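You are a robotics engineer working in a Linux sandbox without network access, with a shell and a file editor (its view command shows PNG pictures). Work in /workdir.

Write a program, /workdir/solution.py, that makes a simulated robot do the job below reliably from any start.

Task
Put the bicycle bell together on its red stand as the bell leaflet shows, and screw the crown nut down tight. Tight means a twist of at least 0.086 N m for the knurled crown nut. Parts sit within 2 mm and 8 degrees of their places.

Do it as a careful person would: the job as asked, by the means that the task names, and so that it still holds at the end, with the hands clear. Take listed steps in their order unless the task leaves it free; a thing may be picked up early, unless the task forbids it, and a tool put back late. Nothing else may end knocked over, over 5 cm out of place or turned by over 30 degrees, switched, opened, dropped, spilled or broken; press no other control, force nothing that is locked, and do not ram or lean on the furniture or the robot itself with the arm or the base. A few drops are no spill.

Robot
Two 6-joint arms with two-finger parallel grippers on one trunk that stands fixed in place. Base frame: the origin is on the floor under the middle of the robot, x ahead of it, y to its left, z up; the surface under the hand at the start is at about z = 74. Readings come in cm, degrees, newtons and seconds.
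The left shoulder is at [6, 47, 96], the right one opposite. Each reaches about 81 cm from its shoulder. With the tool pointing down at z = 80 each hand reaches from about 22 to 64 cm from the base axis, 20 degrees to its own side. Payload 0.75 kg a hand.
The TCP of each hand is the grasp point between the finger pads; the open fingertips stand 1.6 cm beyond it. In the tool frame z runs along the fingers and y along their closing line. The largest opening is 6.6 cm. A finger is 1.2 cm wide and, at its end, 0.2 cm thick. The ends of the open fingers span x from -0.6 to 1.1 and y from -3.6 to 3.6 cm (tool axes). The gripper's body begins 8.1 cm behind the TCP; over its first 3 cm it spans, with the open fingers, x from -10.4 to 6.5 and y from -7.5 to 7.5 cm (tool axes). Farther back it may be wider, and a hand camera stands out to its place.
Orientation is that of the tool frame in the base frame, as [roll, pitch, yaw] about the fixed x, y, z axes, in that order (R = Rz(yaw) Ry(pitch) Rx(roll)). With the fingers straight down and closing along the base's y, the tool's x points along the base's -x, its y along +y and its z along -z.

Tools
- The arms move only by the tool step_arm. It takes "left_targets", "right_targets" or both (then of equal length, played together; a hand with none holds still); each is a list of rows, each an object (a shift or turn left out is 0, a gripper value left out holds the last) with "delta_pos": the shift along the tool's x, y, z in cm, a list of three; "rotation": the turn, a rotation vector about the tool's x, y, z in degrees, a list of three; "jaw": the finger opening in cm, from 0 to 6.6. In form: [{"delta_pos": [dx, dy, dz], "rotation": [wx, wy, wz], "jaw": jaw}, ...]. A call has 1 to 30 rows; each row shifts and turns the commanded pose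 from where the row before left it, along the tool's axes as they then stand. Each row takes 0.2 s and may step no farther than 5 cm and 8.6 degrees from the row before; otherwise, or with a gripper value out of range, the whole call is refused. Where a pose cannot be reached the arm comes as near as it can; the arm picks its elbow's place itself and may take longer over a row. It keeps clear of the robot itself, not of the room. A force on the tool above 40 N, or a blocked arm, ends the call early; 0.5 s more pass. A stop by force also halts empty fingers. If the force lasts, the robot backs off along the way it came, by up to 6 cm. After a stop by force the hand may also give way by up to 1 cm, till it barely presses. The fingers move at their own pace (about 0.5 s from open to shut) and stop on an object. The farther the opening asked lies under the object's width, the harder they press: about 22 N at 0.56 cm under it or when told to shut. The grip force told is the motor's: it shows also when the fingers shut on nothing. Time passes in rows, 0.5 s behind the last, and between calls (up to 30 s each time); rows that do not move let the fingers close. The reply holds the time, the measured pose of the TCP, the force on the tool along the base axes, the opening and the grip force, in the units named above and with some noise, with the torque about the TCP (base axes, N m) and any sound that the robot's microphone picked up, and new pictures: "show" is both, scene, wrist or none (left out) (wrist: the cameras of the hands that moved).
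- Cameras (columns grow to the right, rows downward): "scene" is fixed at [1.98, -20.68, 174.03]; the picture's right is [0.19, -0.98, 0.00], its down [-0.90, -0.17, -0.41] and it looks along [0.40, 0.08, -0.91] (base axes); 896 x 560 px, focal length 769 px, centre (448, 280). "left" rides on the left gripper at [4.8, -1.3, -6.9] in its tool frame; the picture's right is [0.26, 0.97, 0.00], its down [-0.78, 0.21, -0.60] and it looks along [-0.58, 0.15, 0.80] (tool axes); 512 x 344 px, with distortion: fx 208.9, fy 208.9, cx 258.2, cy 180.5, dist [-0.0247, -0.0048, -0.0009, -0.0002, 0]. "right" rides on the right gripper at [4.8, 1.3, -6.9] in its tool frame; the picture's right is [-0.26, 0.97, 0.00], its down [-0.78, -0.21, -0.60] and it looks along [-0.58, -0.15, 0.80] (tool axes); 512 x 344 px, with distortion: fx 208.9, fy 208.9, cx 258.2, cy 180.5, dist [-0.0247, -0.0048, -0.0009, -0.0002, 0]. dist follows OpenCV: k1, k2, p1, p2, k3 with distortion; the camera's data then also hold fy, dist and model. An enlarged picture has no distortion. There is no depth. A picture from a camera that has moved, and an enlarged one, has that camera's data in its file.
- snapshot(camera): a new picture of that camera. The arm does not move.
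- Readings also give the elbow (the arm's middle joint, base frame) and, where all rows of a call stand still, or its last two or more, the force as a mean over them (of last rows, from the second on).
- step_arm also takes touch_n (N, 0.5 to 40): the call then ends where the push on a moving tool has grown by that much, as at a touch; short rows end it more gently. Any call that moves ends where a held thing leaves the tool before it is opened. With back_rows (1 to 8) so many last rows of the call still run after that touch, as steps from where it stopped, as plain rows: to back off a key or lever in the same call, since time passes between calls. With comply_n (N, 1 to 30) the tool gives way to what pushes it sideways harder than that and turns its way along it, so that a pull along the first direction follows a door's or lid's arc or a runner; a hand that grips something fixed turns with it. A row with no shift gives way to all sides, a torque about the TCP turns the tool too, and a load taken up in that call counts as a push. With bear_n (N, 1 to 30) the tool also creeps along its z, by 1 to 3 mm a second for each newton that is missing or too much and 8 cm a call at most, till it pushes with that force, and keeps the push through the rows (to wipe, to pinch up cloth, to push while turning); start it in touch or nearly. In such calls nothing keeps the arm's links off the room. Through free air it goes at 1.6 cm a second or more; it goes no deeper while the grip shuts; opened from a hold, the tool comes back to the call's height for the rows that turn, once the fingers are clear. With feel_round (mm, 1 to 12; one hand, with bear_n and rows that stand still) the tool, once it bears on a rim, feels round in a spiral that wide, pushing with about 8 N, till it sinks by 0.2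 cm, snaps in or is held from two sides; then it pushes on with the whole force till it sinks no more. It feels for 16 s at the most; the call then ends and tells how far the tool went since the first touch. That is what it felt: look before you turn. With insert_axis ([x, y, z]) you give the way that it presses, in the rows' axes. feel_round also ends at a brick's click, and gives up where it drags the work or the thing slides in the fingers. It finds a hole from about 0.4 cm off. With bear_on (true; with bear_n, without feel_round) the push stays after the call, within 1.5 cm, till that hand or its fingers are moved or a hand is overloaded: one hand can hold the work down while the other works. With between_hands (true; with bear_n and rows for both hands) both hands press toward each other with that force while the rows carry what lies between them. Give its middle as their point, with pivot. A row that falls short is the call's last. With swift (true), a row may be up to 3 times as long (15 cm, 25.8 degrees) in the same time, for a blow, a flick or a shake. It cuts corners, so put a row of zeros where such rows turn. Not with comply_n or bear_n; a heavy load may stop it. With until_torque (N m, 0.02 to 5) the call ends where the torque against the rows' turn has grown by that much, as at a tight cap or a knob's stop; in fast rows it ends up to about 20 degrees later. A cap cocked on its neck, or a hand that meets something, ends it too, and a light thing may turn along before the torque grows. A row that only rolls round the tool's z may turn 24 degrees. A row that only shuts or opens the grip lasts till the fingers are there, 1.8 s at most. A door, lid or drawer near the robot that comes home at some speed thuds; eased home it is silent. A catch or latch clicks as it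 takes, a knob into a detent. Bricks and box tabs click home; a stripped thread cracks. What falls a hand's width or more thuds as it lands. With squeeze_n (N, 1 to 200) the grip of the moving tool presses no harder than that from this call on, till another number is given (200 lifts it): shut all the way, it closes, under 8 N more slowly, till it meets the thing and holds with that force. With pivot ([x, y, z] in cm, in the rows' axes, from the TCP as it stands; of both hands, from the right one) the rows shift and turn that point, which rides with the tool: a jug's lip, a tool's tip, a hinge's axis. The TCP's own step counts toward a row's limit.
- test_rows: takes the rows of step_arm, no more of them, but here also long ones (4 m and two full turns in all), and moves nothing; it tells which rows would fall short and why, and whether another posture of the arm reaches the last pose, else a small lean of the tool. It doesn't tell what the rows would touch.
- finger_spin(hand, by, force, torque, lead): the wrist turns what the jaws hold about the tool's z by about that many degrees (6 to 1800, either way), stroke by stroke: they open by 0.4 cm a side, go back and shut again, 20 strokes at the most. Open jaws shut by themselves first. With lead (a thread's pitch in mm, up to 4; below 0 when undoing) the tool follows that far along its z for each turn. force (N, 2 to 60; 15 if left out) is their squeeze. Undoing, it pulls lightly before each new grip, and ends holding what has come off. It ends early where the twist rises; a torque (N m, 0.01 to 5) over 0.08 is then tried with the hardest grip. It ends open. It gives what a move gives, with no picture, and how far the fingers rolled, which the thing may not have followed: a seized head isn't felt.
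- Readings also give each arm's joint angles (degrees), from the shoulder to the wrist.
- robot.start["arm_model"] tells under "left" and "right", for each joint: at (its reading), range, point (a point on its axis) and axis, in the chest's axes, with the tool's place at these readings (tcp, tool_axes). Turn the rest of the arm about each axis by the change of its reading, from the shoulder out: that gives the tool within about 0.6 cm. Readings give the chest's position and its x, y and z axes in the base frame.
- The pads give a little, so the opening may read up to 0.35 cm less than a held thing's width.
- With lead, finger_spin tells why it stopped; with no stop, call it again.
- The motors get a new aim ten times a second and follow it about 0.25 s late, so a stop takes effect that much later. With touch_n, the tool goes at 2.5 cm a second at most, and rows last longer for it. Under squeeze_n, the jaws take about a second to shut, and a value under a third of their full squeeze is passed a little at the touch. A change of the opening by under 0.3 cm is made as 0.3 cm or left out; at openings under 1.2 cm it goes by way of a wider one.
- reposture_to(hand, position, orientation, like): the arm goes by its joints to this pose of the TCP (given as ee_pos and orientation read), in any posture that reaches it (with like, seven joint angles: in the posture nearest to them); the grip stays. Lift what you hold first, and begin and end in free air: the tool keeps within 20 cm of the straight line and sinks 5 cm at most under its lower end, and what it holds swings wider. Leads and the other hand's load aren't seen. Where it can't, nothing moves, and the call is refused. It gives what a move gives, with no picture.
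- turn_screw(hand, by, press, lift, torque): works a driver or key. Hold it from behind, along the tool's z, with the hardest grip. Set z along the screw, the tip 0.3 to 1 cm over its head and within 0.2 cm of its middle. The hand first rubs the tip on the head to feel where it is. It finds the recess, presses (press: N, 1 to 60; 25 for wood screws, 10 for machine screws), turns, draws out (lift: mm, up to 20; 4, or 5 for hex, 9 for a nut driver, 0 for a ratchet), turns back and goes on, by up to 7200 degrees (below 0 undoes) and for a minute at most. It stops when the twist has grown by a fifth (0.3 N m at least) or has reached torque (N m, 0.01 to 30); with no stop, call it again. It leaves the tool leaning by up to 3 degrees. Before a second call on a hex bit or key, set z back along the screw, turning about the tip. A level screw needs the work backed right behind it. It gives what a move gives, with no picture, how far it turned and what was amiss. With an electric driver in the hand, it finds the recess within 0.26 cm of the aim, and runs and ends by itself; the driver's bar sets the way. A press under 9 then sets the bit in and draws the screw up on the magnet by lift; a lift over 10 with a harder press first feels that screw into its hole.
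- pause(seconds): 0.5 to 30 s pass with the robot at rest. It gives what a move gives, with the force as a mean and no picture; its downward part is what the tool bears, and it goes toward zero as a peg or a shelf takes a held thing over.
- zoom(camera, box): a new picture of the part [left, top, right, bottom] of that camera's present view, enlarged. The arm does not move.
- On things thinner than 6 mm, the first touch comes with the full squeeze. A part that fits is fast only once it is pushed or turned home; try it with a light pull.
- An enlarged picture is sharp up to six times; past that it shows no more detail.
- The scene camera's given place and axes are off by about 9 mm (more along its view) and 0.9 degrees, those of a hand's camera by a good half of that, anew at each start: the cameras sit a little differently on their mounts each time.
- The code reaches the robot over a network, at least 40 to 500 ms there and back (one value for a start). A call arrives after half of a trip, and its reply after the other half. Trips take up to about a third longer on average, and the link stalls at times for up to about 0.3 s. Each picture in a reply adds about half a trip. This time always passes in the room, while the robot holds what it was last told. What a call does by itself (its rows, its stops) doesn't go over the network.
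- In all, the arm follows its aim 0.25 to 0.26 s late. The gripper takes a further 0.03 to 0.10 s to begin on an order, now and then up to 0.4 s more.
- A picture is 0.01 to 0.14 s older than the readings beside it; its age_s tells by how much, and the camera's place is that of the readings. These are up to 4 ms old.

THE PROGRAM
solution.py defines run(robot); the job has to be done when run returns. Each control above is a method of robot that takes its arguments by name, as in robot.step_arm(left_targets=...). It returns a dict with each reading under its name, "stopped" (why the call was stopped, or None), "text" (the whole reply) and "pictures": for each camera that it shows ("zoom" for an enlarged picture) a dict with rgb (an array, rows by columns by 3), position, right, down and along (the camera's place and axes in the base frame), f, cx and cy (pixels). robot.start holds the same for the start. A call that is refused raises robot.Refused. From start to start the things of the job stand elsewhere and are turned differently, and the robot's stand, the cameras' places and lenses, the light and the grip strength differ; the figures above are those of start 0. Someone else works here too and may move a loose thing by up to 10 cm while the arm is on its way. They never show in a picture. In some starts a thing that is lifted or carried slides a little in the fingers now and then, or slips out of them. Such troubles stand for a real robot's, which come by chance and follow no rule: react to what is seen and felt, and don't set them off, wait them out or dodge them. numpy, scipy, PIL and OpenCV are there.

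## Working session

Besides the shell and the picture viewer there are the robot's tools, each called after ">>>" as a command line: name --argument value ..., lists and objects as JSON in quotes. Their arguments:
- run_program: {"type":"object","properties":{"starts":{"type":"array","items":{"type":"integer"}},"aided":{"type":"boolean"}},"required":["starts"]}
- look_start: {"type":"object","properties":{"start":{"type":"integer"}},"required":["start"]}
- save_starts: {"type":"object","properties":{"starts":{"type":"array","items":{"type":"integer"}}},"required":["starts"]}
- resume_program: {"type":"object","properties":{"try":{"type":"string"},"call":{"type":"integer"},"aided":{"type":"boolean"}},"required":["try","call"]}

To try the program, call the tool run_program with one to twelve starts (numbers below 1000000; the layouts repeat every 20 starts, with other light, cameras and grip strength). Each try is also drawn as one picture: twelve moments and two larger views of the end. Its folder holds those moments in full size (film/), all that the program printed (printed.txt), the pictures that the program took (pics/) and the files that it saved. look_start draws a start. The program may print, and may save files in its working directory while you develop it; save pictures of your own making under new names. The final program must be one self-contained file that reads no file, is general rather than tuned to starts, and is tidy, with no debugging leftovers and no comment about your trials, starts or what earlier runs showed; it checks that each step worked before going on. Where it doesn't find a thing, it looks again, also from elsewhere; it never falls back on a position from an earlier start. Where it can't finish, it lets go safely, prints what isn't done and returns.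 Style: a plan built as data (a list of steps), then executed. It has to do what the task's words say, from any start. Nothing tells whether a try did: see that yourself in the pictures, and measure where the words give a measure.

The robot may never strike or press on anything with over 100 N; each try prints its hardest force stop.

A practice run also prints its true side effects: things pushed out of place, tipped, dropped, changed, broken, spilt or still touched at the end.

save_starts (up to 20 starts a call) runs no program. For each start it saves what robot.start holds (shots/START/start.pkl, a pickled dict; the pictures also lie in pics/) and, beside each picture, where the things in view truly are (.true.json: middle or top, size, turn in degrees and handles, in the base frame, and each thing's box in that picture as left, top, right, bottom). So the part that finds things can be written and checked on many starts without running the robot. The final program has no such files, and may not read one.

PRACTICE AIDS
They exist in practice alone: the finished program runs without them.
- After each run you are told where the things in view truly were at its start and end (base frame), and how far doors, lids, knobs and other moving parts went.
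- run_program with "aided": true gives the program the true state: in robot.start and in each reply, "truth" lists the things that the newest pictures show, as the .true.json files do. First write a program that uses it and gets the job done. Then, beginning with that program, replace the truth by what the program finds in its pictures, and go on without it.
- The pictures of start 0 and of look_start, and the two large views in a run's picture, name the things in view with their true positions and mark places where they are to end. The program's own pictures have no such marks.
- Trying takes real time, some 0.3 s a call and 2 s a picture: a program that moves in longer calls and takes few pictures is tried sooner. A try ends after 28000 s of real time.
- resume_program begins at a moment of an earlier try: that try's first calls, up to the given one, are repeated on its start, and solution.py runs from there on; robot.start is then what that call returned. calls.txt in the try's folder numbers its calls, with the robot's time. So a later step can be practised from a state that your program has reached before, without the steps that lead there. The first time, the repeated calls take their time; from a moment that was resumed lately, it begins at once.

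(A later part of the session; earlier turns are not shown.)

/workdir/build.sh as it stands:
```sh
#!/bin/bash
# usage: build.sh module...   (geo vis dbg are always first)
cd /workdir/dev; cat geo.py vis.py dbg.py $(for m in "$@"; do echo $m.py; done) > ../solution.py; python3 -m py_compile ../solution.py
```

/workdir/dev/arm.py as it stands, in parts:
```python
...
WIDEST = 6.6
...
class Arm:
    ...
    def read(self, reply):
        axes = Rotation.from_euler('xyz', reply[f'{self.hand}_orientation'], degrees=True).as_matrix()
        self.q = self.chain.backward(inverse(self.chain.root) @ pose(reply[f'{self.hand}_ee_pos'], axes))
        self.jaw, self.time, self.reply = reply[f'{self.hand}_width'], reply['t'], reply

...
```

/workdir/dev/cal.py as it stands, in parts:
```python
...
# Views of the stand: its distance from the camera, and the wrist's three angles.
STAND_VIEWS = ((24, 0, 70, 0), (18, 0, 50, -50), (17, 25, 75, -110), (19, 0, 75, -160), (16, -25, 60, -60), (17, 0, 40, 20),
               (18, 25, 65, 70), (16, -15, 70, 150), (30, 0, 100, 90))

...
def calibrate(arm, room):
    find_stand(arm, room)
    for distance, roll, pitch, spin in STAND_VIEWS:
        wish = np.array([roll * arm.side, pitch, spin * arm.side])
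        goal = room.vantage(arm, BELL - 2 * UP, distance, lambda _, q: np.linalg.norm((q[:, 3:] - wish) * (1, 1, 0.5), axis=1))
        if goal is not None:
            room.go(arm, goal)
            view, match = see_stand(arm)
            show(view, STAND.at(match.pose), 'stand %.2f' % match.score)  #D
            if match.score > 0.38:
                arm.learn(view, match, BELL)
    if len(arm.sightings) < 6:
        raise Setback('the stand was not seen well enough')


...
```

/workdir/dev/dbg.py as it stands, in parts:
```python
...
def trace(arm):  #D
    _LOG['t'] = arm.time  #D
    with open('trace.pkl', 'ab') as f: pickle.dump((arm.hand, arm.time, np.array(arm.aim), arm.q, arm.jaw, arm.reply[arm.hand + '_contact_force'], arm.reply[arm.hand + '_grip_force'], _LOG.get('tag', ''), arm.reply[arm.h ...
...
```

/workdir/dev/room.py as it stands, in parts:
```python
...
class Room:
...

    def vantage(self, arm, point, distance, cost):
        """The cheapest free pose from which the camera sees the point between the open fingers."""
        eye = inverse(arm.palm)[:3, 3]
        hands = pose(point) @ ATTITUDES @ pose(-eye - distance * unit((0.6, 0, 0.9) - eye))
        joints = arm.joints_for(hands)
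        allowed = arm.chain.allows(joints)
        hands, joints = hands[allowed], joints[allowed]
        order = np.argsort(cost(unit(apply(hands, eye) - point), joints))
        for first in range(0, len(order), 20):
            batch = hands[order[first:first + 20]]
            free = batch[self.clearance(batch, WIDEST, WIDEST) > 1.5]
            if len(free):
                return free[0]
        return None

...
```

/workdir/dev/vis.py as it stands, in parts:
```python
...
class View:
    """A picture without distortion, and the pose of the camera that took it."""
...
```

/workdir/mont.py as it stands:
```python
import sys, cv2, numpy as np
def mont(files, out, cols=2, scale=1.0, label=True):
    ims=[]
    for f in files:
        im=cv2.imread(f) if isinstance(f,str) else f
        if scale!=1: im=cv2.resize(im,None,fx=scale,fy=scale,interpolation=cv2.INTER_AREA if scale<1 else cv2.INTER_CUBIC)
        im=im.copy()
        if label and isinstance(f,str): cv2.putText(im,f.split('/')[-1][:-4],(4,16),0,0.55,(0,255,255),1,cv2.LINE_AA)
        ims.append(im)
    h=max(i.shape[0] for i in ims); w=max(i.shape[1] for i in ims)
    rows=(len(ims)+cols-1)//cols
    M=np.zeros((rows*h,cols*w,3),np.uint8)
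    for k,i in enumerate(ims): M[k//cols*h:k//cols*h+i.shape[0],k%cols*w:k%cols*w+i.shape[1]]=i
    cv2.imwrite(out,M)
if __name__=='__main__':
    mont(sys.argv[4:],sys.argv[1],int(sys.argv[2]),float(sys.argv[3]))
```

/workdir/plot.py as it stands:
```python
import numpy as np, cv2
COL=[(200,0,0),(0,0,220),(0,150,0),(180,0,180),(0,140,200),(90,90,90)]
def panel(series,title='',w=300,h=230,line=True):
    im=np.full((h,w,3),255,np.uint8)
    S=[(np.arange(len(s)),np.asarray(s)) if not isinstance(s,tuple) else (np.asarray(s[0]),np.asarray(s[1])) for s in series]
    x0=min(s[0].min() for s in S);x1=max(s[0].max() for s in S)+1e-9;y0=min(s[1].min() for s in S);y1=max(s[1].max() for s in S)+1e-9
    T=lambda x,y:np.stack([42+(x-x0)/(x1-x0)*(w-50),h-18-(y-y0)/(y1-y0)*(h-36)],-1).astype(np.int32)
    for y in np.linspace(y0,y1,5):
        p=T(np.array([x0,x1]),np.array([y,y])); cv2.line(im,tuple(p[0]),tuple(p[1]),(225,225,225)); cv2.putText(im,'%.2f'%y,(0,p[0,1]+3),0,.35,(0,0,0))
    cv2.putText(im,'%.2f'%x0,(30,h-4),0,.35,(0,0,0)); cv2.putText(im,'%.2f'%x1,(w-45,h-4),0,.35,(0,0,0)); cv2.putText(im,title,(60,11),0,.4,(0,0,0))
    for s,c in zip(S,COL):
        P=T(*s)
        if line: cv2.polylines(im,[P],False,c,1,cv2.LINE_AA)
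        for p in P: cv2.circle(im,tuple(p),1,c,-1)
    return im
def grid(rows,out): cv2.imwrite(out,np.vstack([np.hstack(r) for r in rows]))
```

```bash
cd /workdir; python3 - <<'E'
s=open('dev/room.py').read()
s=s.replace("def vantage(self, arm, point, distance, cost):","def vantage(self, arm, point, distance, cost, margin=1.5):").replace("WIDEST, WIDEST) > 1.5]","WIDEST, WIDEST) > margin]")
open('dev/room.py','w').write(s)
s=open('dev/cal.py').read()
s=s.replace("""((24, 0, 70, 0), (18, 0, 50, -50), (17, 25, 75, -110), (19, 0, 75, -160), (16, -25, 60, -60), (17, 0, 40, 20),
               (18, 25, 65, 70), (16, -15, 70, 150), (30, 0, 100, 90))""","""((25, 0, 70, 0), (22, 0, 50, -50), (21, 25, 75, -110), (20, 0, 75, -160), (20, -25, 60, -60), (19, 0, 35, 20),
               (19, 25, 65, 70), (18, -15, 70, 150), (30, 0, 100, 90))""").replace("(1, 1, 0.5), axis=1))","(1, 1, 0.5), axis=1), 3)")
open('dev/cal.py','w').write(s)
E
./build.sh arm kit room cal e11
```

```text
(no output)
```

>>> run_program --starts '[1,14,6]' --aided true

```text
start 1: the program crashed; ended at 251 s after 227 calls; force stops 0; side effects: none; picture: runs/013_start1/film.png
truly, at the start (base frame, cm): thumb lever middle [33.0, -8.2, 75.6], turned 31.0 degrees; return spring middle [33.9, 8.1, 75.2], turned -58.0 degrees; white gear middle [35.5, 12.5, 75.9], turned -90.0 degrees; brass pinion middle [35.5, 20.0, 76.0], turned -90.0 degrees; green rotor middle [43.5, 13.5, 76.2], turned -90.0 degrees; striker ring middle [43.8, 21.0, 75.9], turned -90.0 degrees; striker ring middle [50.6, 21.0, 75.9], turned -90.0 degrees; chrome dome middle [44.9, -13.0, 76.0], turned 166.0 degrees; knurled crown nut middle [34.7, -16.4, 75.5], turned -27.0 degrees; bell stand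 middle [44.0, 1.0, 79.7], turned -90.0 degrees; bell board middle [43.0, 1.0, 75.1], turned -90.0 degrees; bell leaflet middle [70.0, -26.5, 87.3], turned -90.0 degrees; folded orange t-shirt middle [72.5, 29.2, 77.1], turned -89.0 degrees
truly, at the end (base frame, cm): thumb lever middle [33.0, -8.2, 75.6], turned 31.0 degrees; return spring middle [33.9, 8.1, 75.2], turned -58.0 degrees; white gear middle [35.5, 12.5, 75.9], turned -90.0 degrees; brass pinion middle [35.5, 20.0, 76.0], turned -90.0 degrees; green rotor middle [43.5, 13.5, 76.2], turned -90.0 degrees; striker ring middle [43.8, 21.0, 75.9], turned -90.0 degrees; striker ring middle [50.6, 21.0, 75.9], turned -90.0 degrees; chrome dome middle [44.9, -13.0, 76.0], turned 166.0 degrees; knurled crown nut middle [34.7, -16.4, 75.5], turned -27.0 degrees; bell stand middle [44.0, 1.0, 79.7], turned -90.0 degrees; bell board middle [43.0, 1.0, 75.1], turned -90.0 degrees; cage nut middle [54.0, -51.5, 76.1], turned -90.0 degrees; cage nut middle [54.0, -58.0, 76.1], turned -90.0 degrees; orange t-shirt middle [73.7, 6.5, 76.6], its own corners (two of the hem, then the upper outer ends) [[71.4, 12.0, 74.6], [76.1, 9.5, 74.2], [70.3, 5.6, 74.1], [88.3, 6.7, 74.7]], the middle of its top edge [77.5, 2.6, 74.2], 20% lying open; dust shield middle [60.5, -51.5, 75.9], turned -90.0 degrees; folded orange t-shirt middle [72.5, 29.2, 77.1], turned -89.0 degrees
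Traceback (most recent call last):
  File "solution.py", line 835, in run
    room.go(a,g); a.picture(P,{'lever':7,'dome':7.5}.get(short,3))
    ~~~~~~~^^^^^
  File "solution.py", line 695, in go
    arm.follow(self.route(arm, goal, arm.jaw if jaw is None else jaw, load), jaw=jaw)
    ~~~~~~~~~~^^^^^^^^^^^^^^^^^^^^^^^^^^^^^^^^^^^^^^^^^^^^^^^^^^^^^^^^^^^^^^^^^^^^^^^
  File "solution.py", line 578, in follow
    self.send(np.transpose([np.interp(marks, length, column) for column in path.T]) - self.sag, **options)
    ~~~~~~~~~^^^^^^^^^^^^^^^^^^^^^^^^^^^^^^^^^^^^^^^^^^^^^^^^^^^^^^^^^^^^^^^^^^^^^^^^^^^^^^^^^^^^^^^^^^^^^
  File "solution.py", line 562, in send
    self.read(self.robot.step_arm(**{f'{self.hand}_targets': rows[first:first + 30]}, **options))
              ~~~~~~~~~~~~~~~~~~~^^^^^^^^^^^^^^^^^^^^^^^^^^^^^^^^^^^^^^^^^^^^^^^^^^^^^^^^^^^^^^^
Refused: row 4 steps farther than a row can; nothing moved

start 14: the program crashed; ended at 280 s after 230 calls; force stops 0; side effects: none; picture: runs/013_start14/film.png
truly, at the start (base frame, cm): thumb lever middle [29.9, -3.8, 75.6], turned 77.0 degrees; return spring middle [35.7, -37.2, 74.3], turned -96.0 degrees; white gear middle [30.5, 2.5, 75.9], turned -90.0 degrees; brass pinion middle [30.5, 10.0, 76.0], turned -90.0 degrees; green rotor middle [38.5, 3.5, 76.2], turned -90.0 degrees; striker ring middle [38.8, 11.0, 75.9], turned -90.0 degrees; striker ring middle [45.6, 11.0, 75.9], turned -90.0 degrees; chrome dome middle [45.0, -34.3, 76.0], turned -135.0 degrees; knurled crown nut middle [52.7, -12.0, 74.8], turned -85.0 degrees; bell stand middle [39.0, -9.0, 79.7], turned -90.0 degrees; bell board middle [38.0, -9.0, 75.1], turned -90.0 degrees
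truly, at the end (base frame, cm): thumb lever middle [29.9, -3.8, 75.6], turned 77.0 degrees; return spring middle [35.7, -37.2, 74.3], turned -96.0 degrees; white gear middle [30.5, 2.5, 75.9], turned -90.0 degrees; brass pinion middle [30.5, 10.0, 76.0], turned -90.0 degrees; green rotor middle [38.5, 3.5, 76.2], turned -90.0 degrees; striker ring middle [38.8, 11.0, 75.9], turned -90.0 degrees; striker ring middle [45.6, 11.0, 75.9], turned -90.0 degrees; chrome dome middle [45.0, -34.3, 76.0], turned -135.0 degrees; knurled crown nut middle [52.7, -12.0, 74.8], turned -85.0 degrees; bell stand middle [39.0, -9.0, 79.7], turned -90.0 degrees; bell board middle [38.0, -9.0, 75.1], turned -90.0 degrees; bell leaflet middle [65.0, -36.5, 87.3], turned -90.0 degrees; cage nut middle [49.0, -61.5, 76.1], turned -90.0 degrees; orange t-shirt middle [68.7, -3.4, 76.6], its own corners (two of the hem, then the upper outer ends) [[66.4, 2.1, 74.6], [71.1, -0.5, 74.2], [65.3, -4.4, 74.1], [83.3, -3.3, 74.7]], the middle of its top edge [72.5, -7.4, 74.2], 20% lying open; folded orange t-shirt middle [67.5, 19.2, 77.1], turned -89.0 degrees; folded orange t-shirt middle [68.0, 19.9, 75.0], turned -91.0 degrees
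Traceback (most recent call last):
  File "solution.py", line 835, in run
    room.go(a,g); a.picture(P,{'lever':7,'dome':7.5}.get(short,3))
    ~~~~~~~^^^^^
  File "solution.py", line 695, in go
    arm.follow(self.route(arm, goal, arm.jaw if jaw is None else jaw, load), jaw=jaw)
    ~~~~~~~~~~^^^^^^^^^^^^^^^^^^^^^^^^^^^^^^^^^^^^^^^^^^^^^^^^^^^^^^^^^^^^^^^^^^^^^^^
  File "solution.py", line 578, in follow
    self.send(np.transpose([np.interp(marks, length, column) for column in path.T]) - self.sag, **options)
    ~~~~~~~~~^^^^^^^^^^^^^^^^^^^^^^^^^^^^^^^^^^^^^^^^^^^^^^^^^^^^^^^^^^^^^^^^^^^^^^^^^^^^^^^^^^^^^^^^^^^^^
  File "solution.py", line 562, in send
    self.read(self.robot.step_arm(**{f'{self.hand}_targets': rows[first:first + 30]}, **options))
              ~~~~~~~~~~~~~~~~~~~^^^^^^^^^^^^^^^^^^^^^^^^^^^^^^^^^^^^^^^^^^^^^^^^^^^^^^^^^^^^^^^
Refused: row 4 steps farther than a row can; nothing moved

start 6: the program crashed; ended at 288 s after 227 calls; force stops 0; side effects: none; picture: runs/013_start6/film.png
truly, at the start (base frame, cm): thumb lever middle [36.1, -10.0, 75.6], turned 171.0 degrees; return spring middle [36.6, 14.6, 75.2], turned -149.0 degrees; white gear middle [40.5, 17.5, 75.9], turned -90.0 degrees; brass pinion middle [40.5, 25.0, 76.0], turned -90.0 degrees; green rotor middle [48.5, 18.5, 76.2], turned -90.0 degrees; striker ring middle [48.8, 26.0, 75.9], turned -90.0 degrees; striker ring middle [55.6, 26.0, 75.9], turned -90.0 degrees; chrome dome middle [55.3, -26.7, 75.1], turned 36.0 degrees; knurled crown nut middle [49.2, -12.9, 75.5], turned 58.0 degrees; bell stand middle [49.0, 6.0, 79.7], turned -90.0 degrees; bell board middle [48.0, 6.0, 75.1], turned -90.0 degrees; bell leaflet middle [75.0, -21.5,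 87.3], turned -90.0 degrees
truly, at the end (base frame, cm): thumb lever middle [36.1, -10.0, 75.6], turned 171.0 degrees; return spring middle [36.6, 14.6, 75.2], turned -149.0 degrees; white gear middle [40.5, 17.5, 75.9], turned -90.0 degrees; brass pinion middle [40.5, 25.0, 76.0], turned -90.0 degrees; green rotor middle [48.5, 18.5, 76.2], turned -90.0 degrees; striker ring middle [48.8, 26.0, 75.9], turned -90.0 degrees; striker ring middle [55.6, 26.0, 75.9], turned -90.0 degrees; chrome dome middle [55.3, -26.7, 75.1], turned 36.0 degrees; knurled crown nut middle [49.2, -12.9, 75.5], turned 58.0 degrees; bell stand middle [49.0, 6.0, 79.7], turned -90.0 degrees; bell board middle [48.0, 6.0, 75.1], turned -90.0 degrees; cage nut middle [59.0, -46.5, 76.1], turned -90.0 degrees; cage nut middle [59.0, -53.0, 76.1], turned -90.0 degrees; orange t-shirt middle [78.7, 11.5, 76.6], its own corners (two of the hem, then the upper outer ends) [[76.4, 17.0, 74.6], [81.1, 14.5, 74.2], [75.3, 10.6, 74.1], [93.3, 11.7, 74.7]], the middle of its top edge [82.5, 7.6, 74.2], 20% lying open; dust shield middle [65.5, -46.5, 75.9], turned -90.0 degrees; worn pulley middle [60.0, -60.5, 76.1], turned -90.0 degrees
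Traceback (most recent call last):
  File "solution.py", line 835, in run
    room.go(a,g); a.picture(P,{'lever':7,'dome':7.5}.get(short,3))
    ~~~~~~~^^^^^
  File "solution.py", line 695, in go
    arm.follow(self.route(arm, goal, arm.jaw if jaw is None else jaw, load), jaw=jaw)
    ~~~~~~~~~~^^^^^^^^^^^^^^^^^^^^^^^^^^^^^^^^^^^^^^^^^^^^^^^^^^^^^^^^^^^^^^^^^^^^^^^
  File "solution.py", line 578, in follow
    self.send(np.transpose([np.interp(marks, length, column) for column in path.T]) - self.sag, **options)
    ~~~~~~~~~^^^^^^^^^^^^^^^^^^^^^^^^^^^^^^^^^^^^^^^^^^^^^^^^^^^^^^^^^^^^^^^^^^^^^^^^^^^^^^^^^^^^^^^^^^^^^
  File "solution.py", line 562, in send
    self.read(self.robot.step_arm(**{f'{self.hand}_targets': rows[first:first + 30]}, **options))
              ~~~~~~~~~~~~~~~~~~~^^^^^^^^^^^^^^^^^^^^^^^^^^^^^^^^^^^^^^^^^^^^^^^^^^^^^^^^^^^^^^^
Refused: row 4 steps farther than a row can; nothing moved
```

```bash
cd /workdir; head -75 runs/013_start1/log.txt | cut -c1-170; grep -h -E "fingers|settle|stand\?" runs/013_start{14,6}/log.txt;  grep -h learn runs/013_start6/log.txt; python3 mont.py pics/a.png 4 0.6 runs/013_start1/s0*.jpg
```

```text
[14 0] stand? [ 49.428 -33.686   0.   ] 0.210
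[18 0] stand? [ 48.129 -38.99    0.   ] 0.282
[22 0] stand? [-1.222  0.967  0.   ] 0.466
[22 1] learn left 0.466 [ 0.693 -0.793  0.317 -1.754 -1.7    3.029] [-0.038  0.001  0.063 -0.704 -1.178  2.198]
[26 1] learn left 0.447 [-0.765 -0.356  0.244 -0.037 -0.107  2.265] [-0.005 -0.002  0.019  0.115  0.095  0.047]
[31 2] learn left 0.413 [-0.2   -0.616  0.072  1.158 -0.303  0.308] [-0.03  -0.014  0.061  0.459 -0.07   0.21 ]
[37 2] learn left 0.413 [-0.12  -0.342 -0.062 -0.988 -0.215 -0.526] [-0.016 -0.032  0.011 -0.052 -0.028 -0.108]
[42 3] learn left 0.619 [ 0.125 -0.071  0.275  0.058  0.578  0.156] [ 0.004 -0.001  0.124 -0.046  0.075  0.171]
[48 3] learn left 0.631 [0.042 0.048 0.172 0.043 0.542 0.33 ] [-0.007  0.041  0.092  0.012  0.312  0.16 ]
[59 3] learn left 0.511 [-0.08   0.009  0.099  0.245 -0.12   0.293] [-0.044  0.018  0.083  0.128 -0.034  0.22 ]
[64 3] learn left 0.514 [ 0.036  0.1    0.044  0.208 -0.008  0.207] [0.017 0.061 0.041 0.104 0.026 0.142]
[69 4] learn left 0.575 [-0.002  0.131 -0.023  0.178  0.111  0.195] [0.003 0.056 0.011 0.117 0.074 0.152]
[69 4] [-0.489 -0.259  0.268  0.74  -0.647 -3.885  0.142 -0.489 -0.602  0.409 -0.1   -0.203  0.058 -0.807 -0.329 -0.019 -0.347 -0.122]
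[79 4] fingers [-0.154  0.546  0.836 -0.142 -0.531  0.521] [0.949 0.85  0.861 0.941]
[111 4] settle 22.900 [ 0.019 -0.067  0.146 -0.466  0.065 -0.185]
[112 4]    down [ 0.024  0.013 -0.12   0.289 -0.199  0.211]
[113 4]    down [ 0.034  0.023 -0.1    0.289 -0.199  0.211]
[113 4]    down [ 0.005  0.004 -0.12   0.286 -0.198  0.31 ]
[114 4]    down [-0.005  0.014 -0.14   0.286 -0.198  0.31 ]
[115 4]    down [-0.006  0.013 -0.15   0.288 -0.199  0.21 ]
[116 4]    down [ 0.004  0.003 -0.15   0.288 -0.199  0.21 ]
[117 4]    down [ 0.016  0.003 -0.139  0.306 -0.292  0.24 ]
[118 4]    down [ 0.016  0.003 -0.149  0.306 -0.292  0.239]
[119 4]    down [ 0.027  0.013 -0.159  0.306 -0.292  0.239]
[119 4]    down [ 0.037  0.013 -0.149  0.306 -0.292  0.24 ]
[120 4]    down [ 0.037  0.013 -0.159  0.306 -0.292  0.239]
[121 4]    down [ 0.027  0.023 -0.179  0.306 -0.291  0.239]
[122 4]    down [ 0.017  0.023 -0.189  0.306 -0.291  0.238]
[123 4]    down [ 0.017  0.013 -0.199  0.306 -0.291  0.238]
[150 4] settle 22.800 [-0.06  -0.019 -0.021 -0.415  0.286 -0.253]
[151 4]    down [ 0.02   0.039 -0.059  0.414 -0.286  0.25 ]
[152 4]    down [-0.086 -0.021 -0.06   0.379 -0.067  0.32 ]
[153 4]    down [-0.036 -0.011 -0.04   0.38  -0.067  0.321]
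[154 4]    down [ 0.017  0.008 -0.029  0.349 -0.161  0.336]
[154 4]    down [ 0.027  0.008 -0.039  0.349 -0.161  0.336]
[155 4]    down [ 0.027  0.008 -0.039  0.349 -0.161  0.336]
[156 4]    down [ 0.027  0.008 -0.049  0.349 -0.161  0.336]
[157 4]    down [ 0.037 -0.003 -0.058  0.349 -0.161  0.336]
[158 4]    down [ 0.06  -0.024 -0.117  0.318 -0.254  0.349]
[159 4]    down [-0.084  0.155 -0.453  0.601 -0.035  0.3  ]
[160 4]    down [ 0.064 -0.042 -0.403  0.065 -0.378  0.369]
[161 4]    down [-0.018  0.056 -0.548  0.316 -0.253  0.338]
[161 4]    down [ 0.096 -0.064 -0.412  0.035 -0.471  0.284]
[162 4]    down [ 0.107 -0.084 -0.391  0.033 -0.471  0.385]
[191 4] settle 23.000 [-0.043 -0.007 -0.06  -0.494  0.081 -0.079]
[192 4]    down [ 0.053 -0.004  0.05   0.494 -0.081  0.079]
[192 4]    down [ 0.043 -0.014  0.04   0.494 -0.081  0.079]
[193 4]    down [ 0.043 -0.014  0.03   0.494 -0.081  0.079]
[194 4]    down [ 0.065 -0.037  0.001  0.389 -0.174  0.062]
[195 4]    down [ 0.014  0.059 -0.141  0.592 -0.086  0.089]
[196 4]    down [ 0.068 -0.061 -0.138  0.283 -0.267  0.043]
[197 4]    down [ 0.073  0.03  -0.189  0.298 -0.067  0.043]
[198 4]    down [ 0.064  0.053 -0.21   0.396 -0.073  0.058]
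[199 4]    down [ 0.051  0.053 -0.21   0.401  0.027  0.159]
[199 4]    down [ 0.051  0.033 -0.21   0.4    0.026  0.159]
[200 4]    down [-0.039 -0.027 -0.24   0.398  0.027  0.158]
[201 4]    down [-0.05  -0.016 -0.26   0.401  0.026  0.057]
[202 4]    down [-0.049 -0.006 -0.28   0.401  0.026  0.057]
[203 4]    down [-0.049  0.004 -0.291  0.401  0.027  0.056]
[232 4] settle 22.600 [ 0.109 -0.189  0.544 -0.739 -0.091 -0.153]
[233 4]    down [ 0.018  0.054 -0.471  0.403 -0.27   0.235]
[234 4]    down [ 0.028  0.044 -0.47   0.403 -0.27   0.235]
[235 4]    down [ 0.028  0.032 -0.449  0.305 -0.29   0.234]
[236 4]    down [ 0.028  0.022 -0.449  0.305 -0.29   0.234]
[237 4]    down [ 0.017  0.024 -0.46   0.402 -0.27   0.236]
[238 4]    down [ 0.027  0.014 -0.45   0.403 -0.27   0.236]
[238 4]    down [ 0.027  0.014 -0.45   0.403 -0.27   0.236]
[239 4]    down [ 0.027  0.004 -0.45   0.402 -0.27   0.236]
[240 4]    down [ 0.027  0.014 -0.46   0.403 -0.27   0.236]
[241 4]    down [ 0.027  0.014 -0.46   0.403 -0.27   0.236]
[242 4]    down [ 0.027  0.004 -0.46   0.402 -0.27   0.236]
[243 4]    down [ 0.017  0.004 -0.46   0.402 -0.27   0.236]
[244 4]    down [ 0.007  0.004 -0.47   0.402 -0.27   0.236]
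[245 4]    down [ 0.007 -0.006 -0.47   0.402 -0.27   0.236]
[16 0] stand? [ 49.312 -49.971   0.   ] 0.199
[20 0] stand? [ 48.541 -56.589   0.   ] 0.182
[24 0] stand? [ 51.653 -44.593   0.   ] 0.195
[29 1] stand? [-4.669 -9.515  0.   ] 0.718
[89 2] fingers [-0.017  0.039 -0.055  0.382 -0.863  0.276] [0.948 0.816 0.848 0.896]
[122 2] settle 25.400 [ 0.066 -0.043  0.108 -0.044 -0.055 -0.138]
[165 2] settle 25.500 [ 0.092  0.055  0.102  0.15   0.066 -0.162]
[211 3] settle 25.500 [ 0.079 -0.127  0.432  0.061 -0.01  -0.292]
[258 3] settle 25.800 [ 0.077 -0.07  -0.027 -0.238 -0.25  -0.187]
[15 0] stand? [ 58.978 -25.618   0.   ] 0.246
[15 1] stand? [-0.884  0.394  0.   ] 0.143
[25 1] stand? [1.187 4.098 0.   ] 0.504
[86 2] fingers [ 0.272 -0.063  0.291  1.026 -0.534  0.002] [0.93  0.796 0.818 0.875]
[122 2] settle 27.000 [ 0.102 -0.201  0.226 -0.571 -0.448  0.003]
[168 3] settle 26.800 [ 0.083 -0.087  0.205 -0.568 -0.596 -0.048]
[216 3] settle 27.100 [ 0.162 -0.027  0.259 -0.369 -0.289 -0.053]
[265 3] settle 27.200 [ 0.043 -0.041  0.066 -0.336 -0.059 -0.239]
[25 1] learn left 0.504 [-2.275 -4.406  0.313  4.27  -4.025  0.333] [-0.171  0.058  0.27   5.204 -3.53   2.915]
[29 1] learn left 0.558 [-1.844 -1.091 -0.14   5.169 -2.571  1.56 ] [-0.022  0.004  0.027  0.177 -0.115  0.018]
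[34 1] learn left 0.542 [-0.665  0.047 -0.044  0.177 -1.203 -0.382] [-0.006 -0.01   0.021  0.108  0.026  0.161]
[40 1] learn left 0.586 [-0.116  0.082  0.031 -0.21   0.034  0.21 ] [-0.004  0.004  0.004 -0.063  0.003  0.073]
[45 1] learn left 0.695 [ 0.019 -0.096 -0.03   0.237 -0.297  0.039] [ 0.015 -0.011 -0.027  0.088 -0.09  -0.02 ]
[52 2] learn left 0.602 [-0.009 -0.065  0.01   0.06  -0.078  0.117] [ 0.003 -0.027 -0.002  0.017 -0.063  0.076]
[58 2] learn left 0.541 [-0.     0.008 -0.027  0.025  0.07  -0.059] [ 0.003  0.003 -0.012  0.024  0.039 -0.035]
[63 2] learn left 0.585 [-0.017  0.02   0.017 -0.068  0.113  0.08 ] [-0.013  0.011  0.016 -0.043  0.066  0.072]
[70 2] learn left 0.643 [-0.004  0.011 -0.016 -0.01  -0.051 -0.064] [-0.004  0.004 -0.012  0.002 -0.035 -0.052]
[76 2] learn left 0.655 [-0.004 -0.032  0.019 -0.117 -0.158  0.02 ] [-0.004 -0.011  0.01  -0.089 -0.111  0.026]
```

View /workdir/pics/a.png

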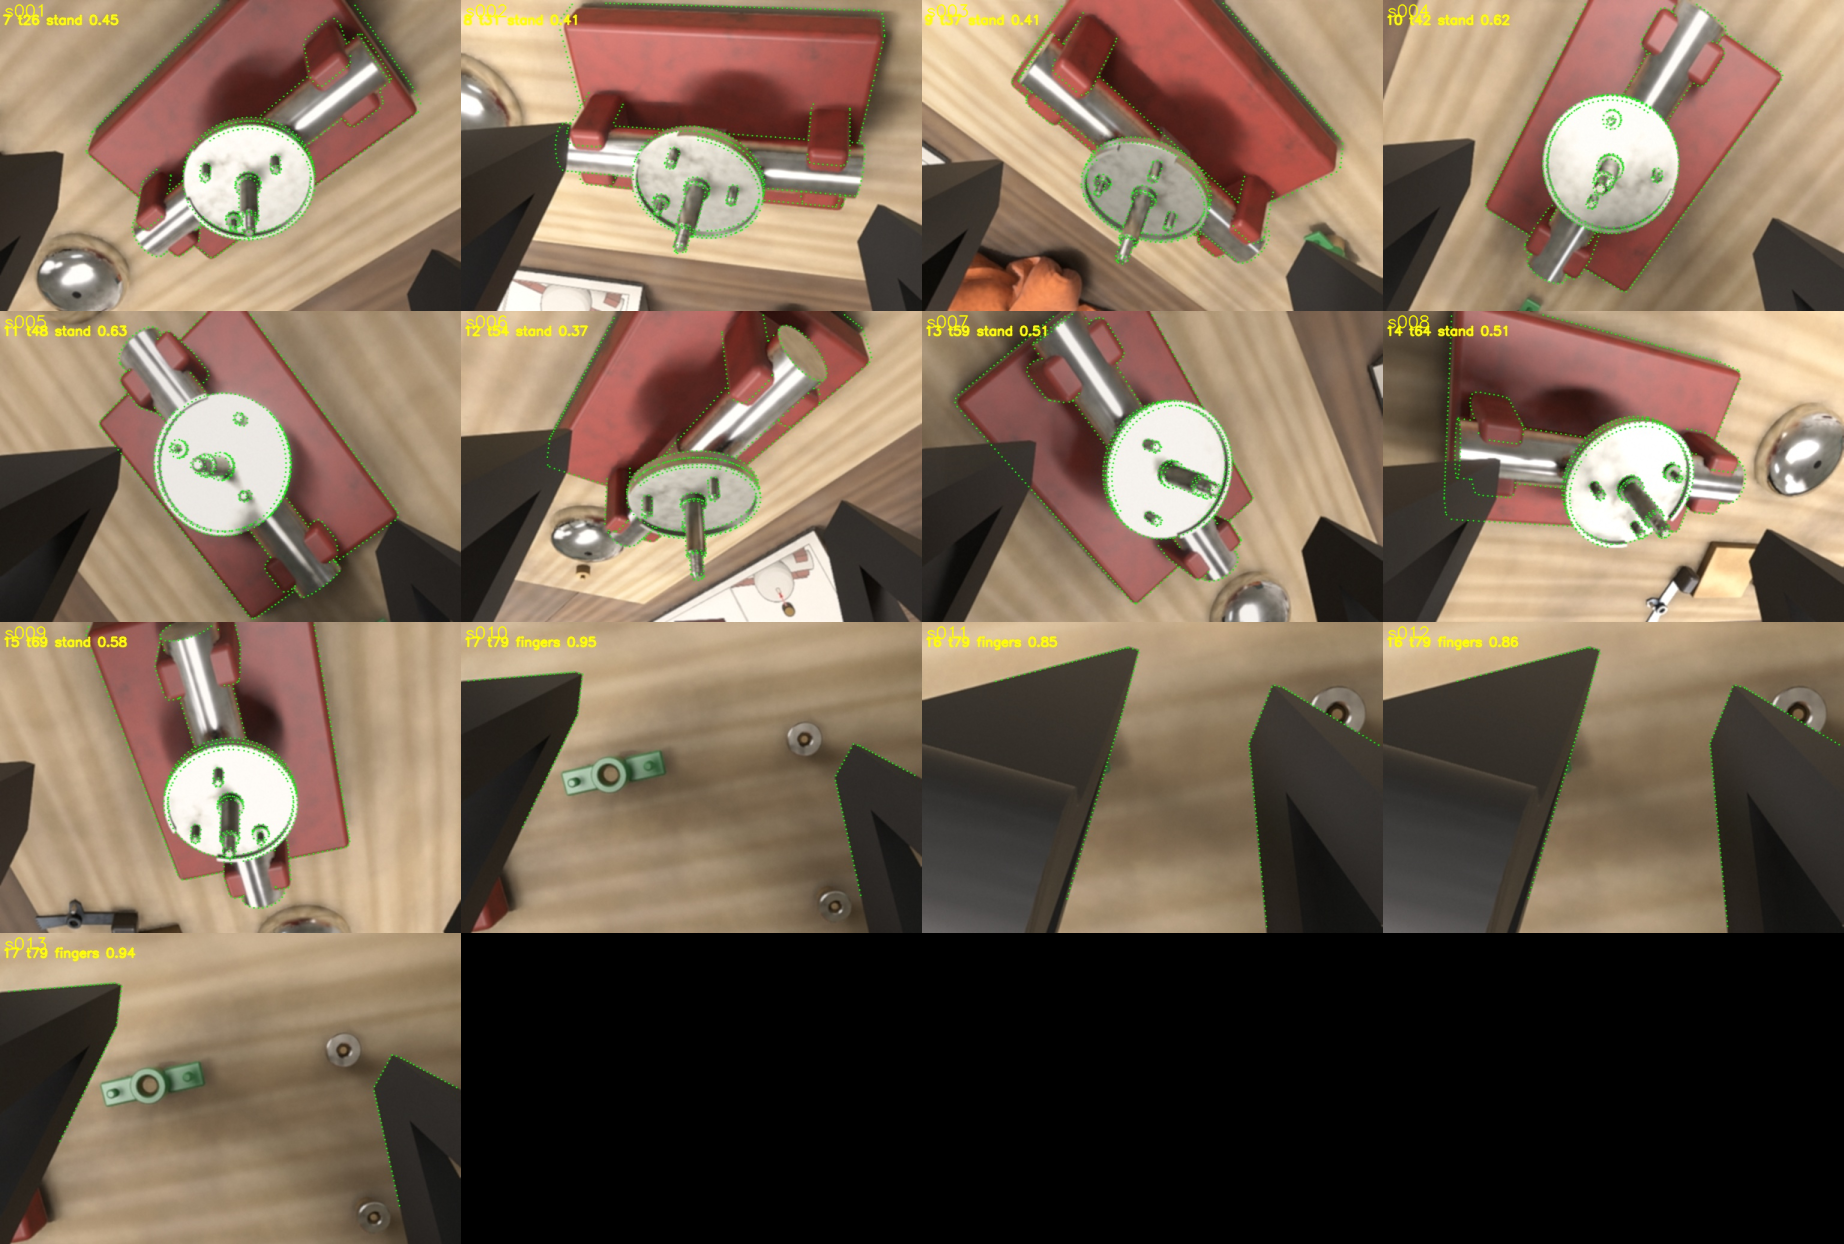

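```bash
cd /workdir; export OMP_NUM_THREADS=1; cat >> tools.py <<'E'
def stream(path):
    out=[]
    with open(path,'rb') as f:
        while True:
            try: out.append(pickle.load(f))
            except EOFError: return out
def views(run):
    V={}
    for d in stream(run+'/views.pkl'):
        d['rgb']=cv2.imdecode(d['png'],1); v=View(d,d['camera']); v.d=d; v.n=d['n']; v.tag=d['tag']; v.q=d['q']; v.hand=d['hand']; v.jaw=d['jaw']; V[v.n]=v
    return V
E
cat > an6.py <<'E'
from tools import *
from plot import *
rows=[]
for run in sys.argv[1:]:
    T=stream(run+'/trace.pkl'); segs=[]; cur=[]
    for a,b in zip(T,T[1:]):
        if b[7]=='settle' and a[0]==b[0]: cur.append((b[2]-a[3],b[3]-a[3],b[1]-a[1]))
        elif cur: segs.append(cur); cur=[]
    rows.append([panel([(np.array([c[0][j] for c in s]),np.array([c[1][j] for c in s])) for s in segs],'%s j%d dt%.2f'%(run[-7:],j+1,segs[0][3][2]),w=330,h=300,line=False) for j in range(6)])
grid(rows,'pics/a.png')
E
sed -i 's/cv2.circle(im,tuple(p),1,c,-1)/cv2.circle(im,tuple(p),2,c,-1)/; s/zip(S,COL)/zip(S,COL*9)/' plot.py
python3 an6.py runs/013_start{1,14,6}; python3 - <<'E'
from tools import *
ims=[]
for r in ('1','14','6'):
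    V=views('runs/013_start'+r); ims+=[v.rgb[:,:,::-1].copy() for v in list(V.values())[:8] if v.f<200][:4]
mont(ims,'pics/b.png',4)
E
```

```text
(no output)
```

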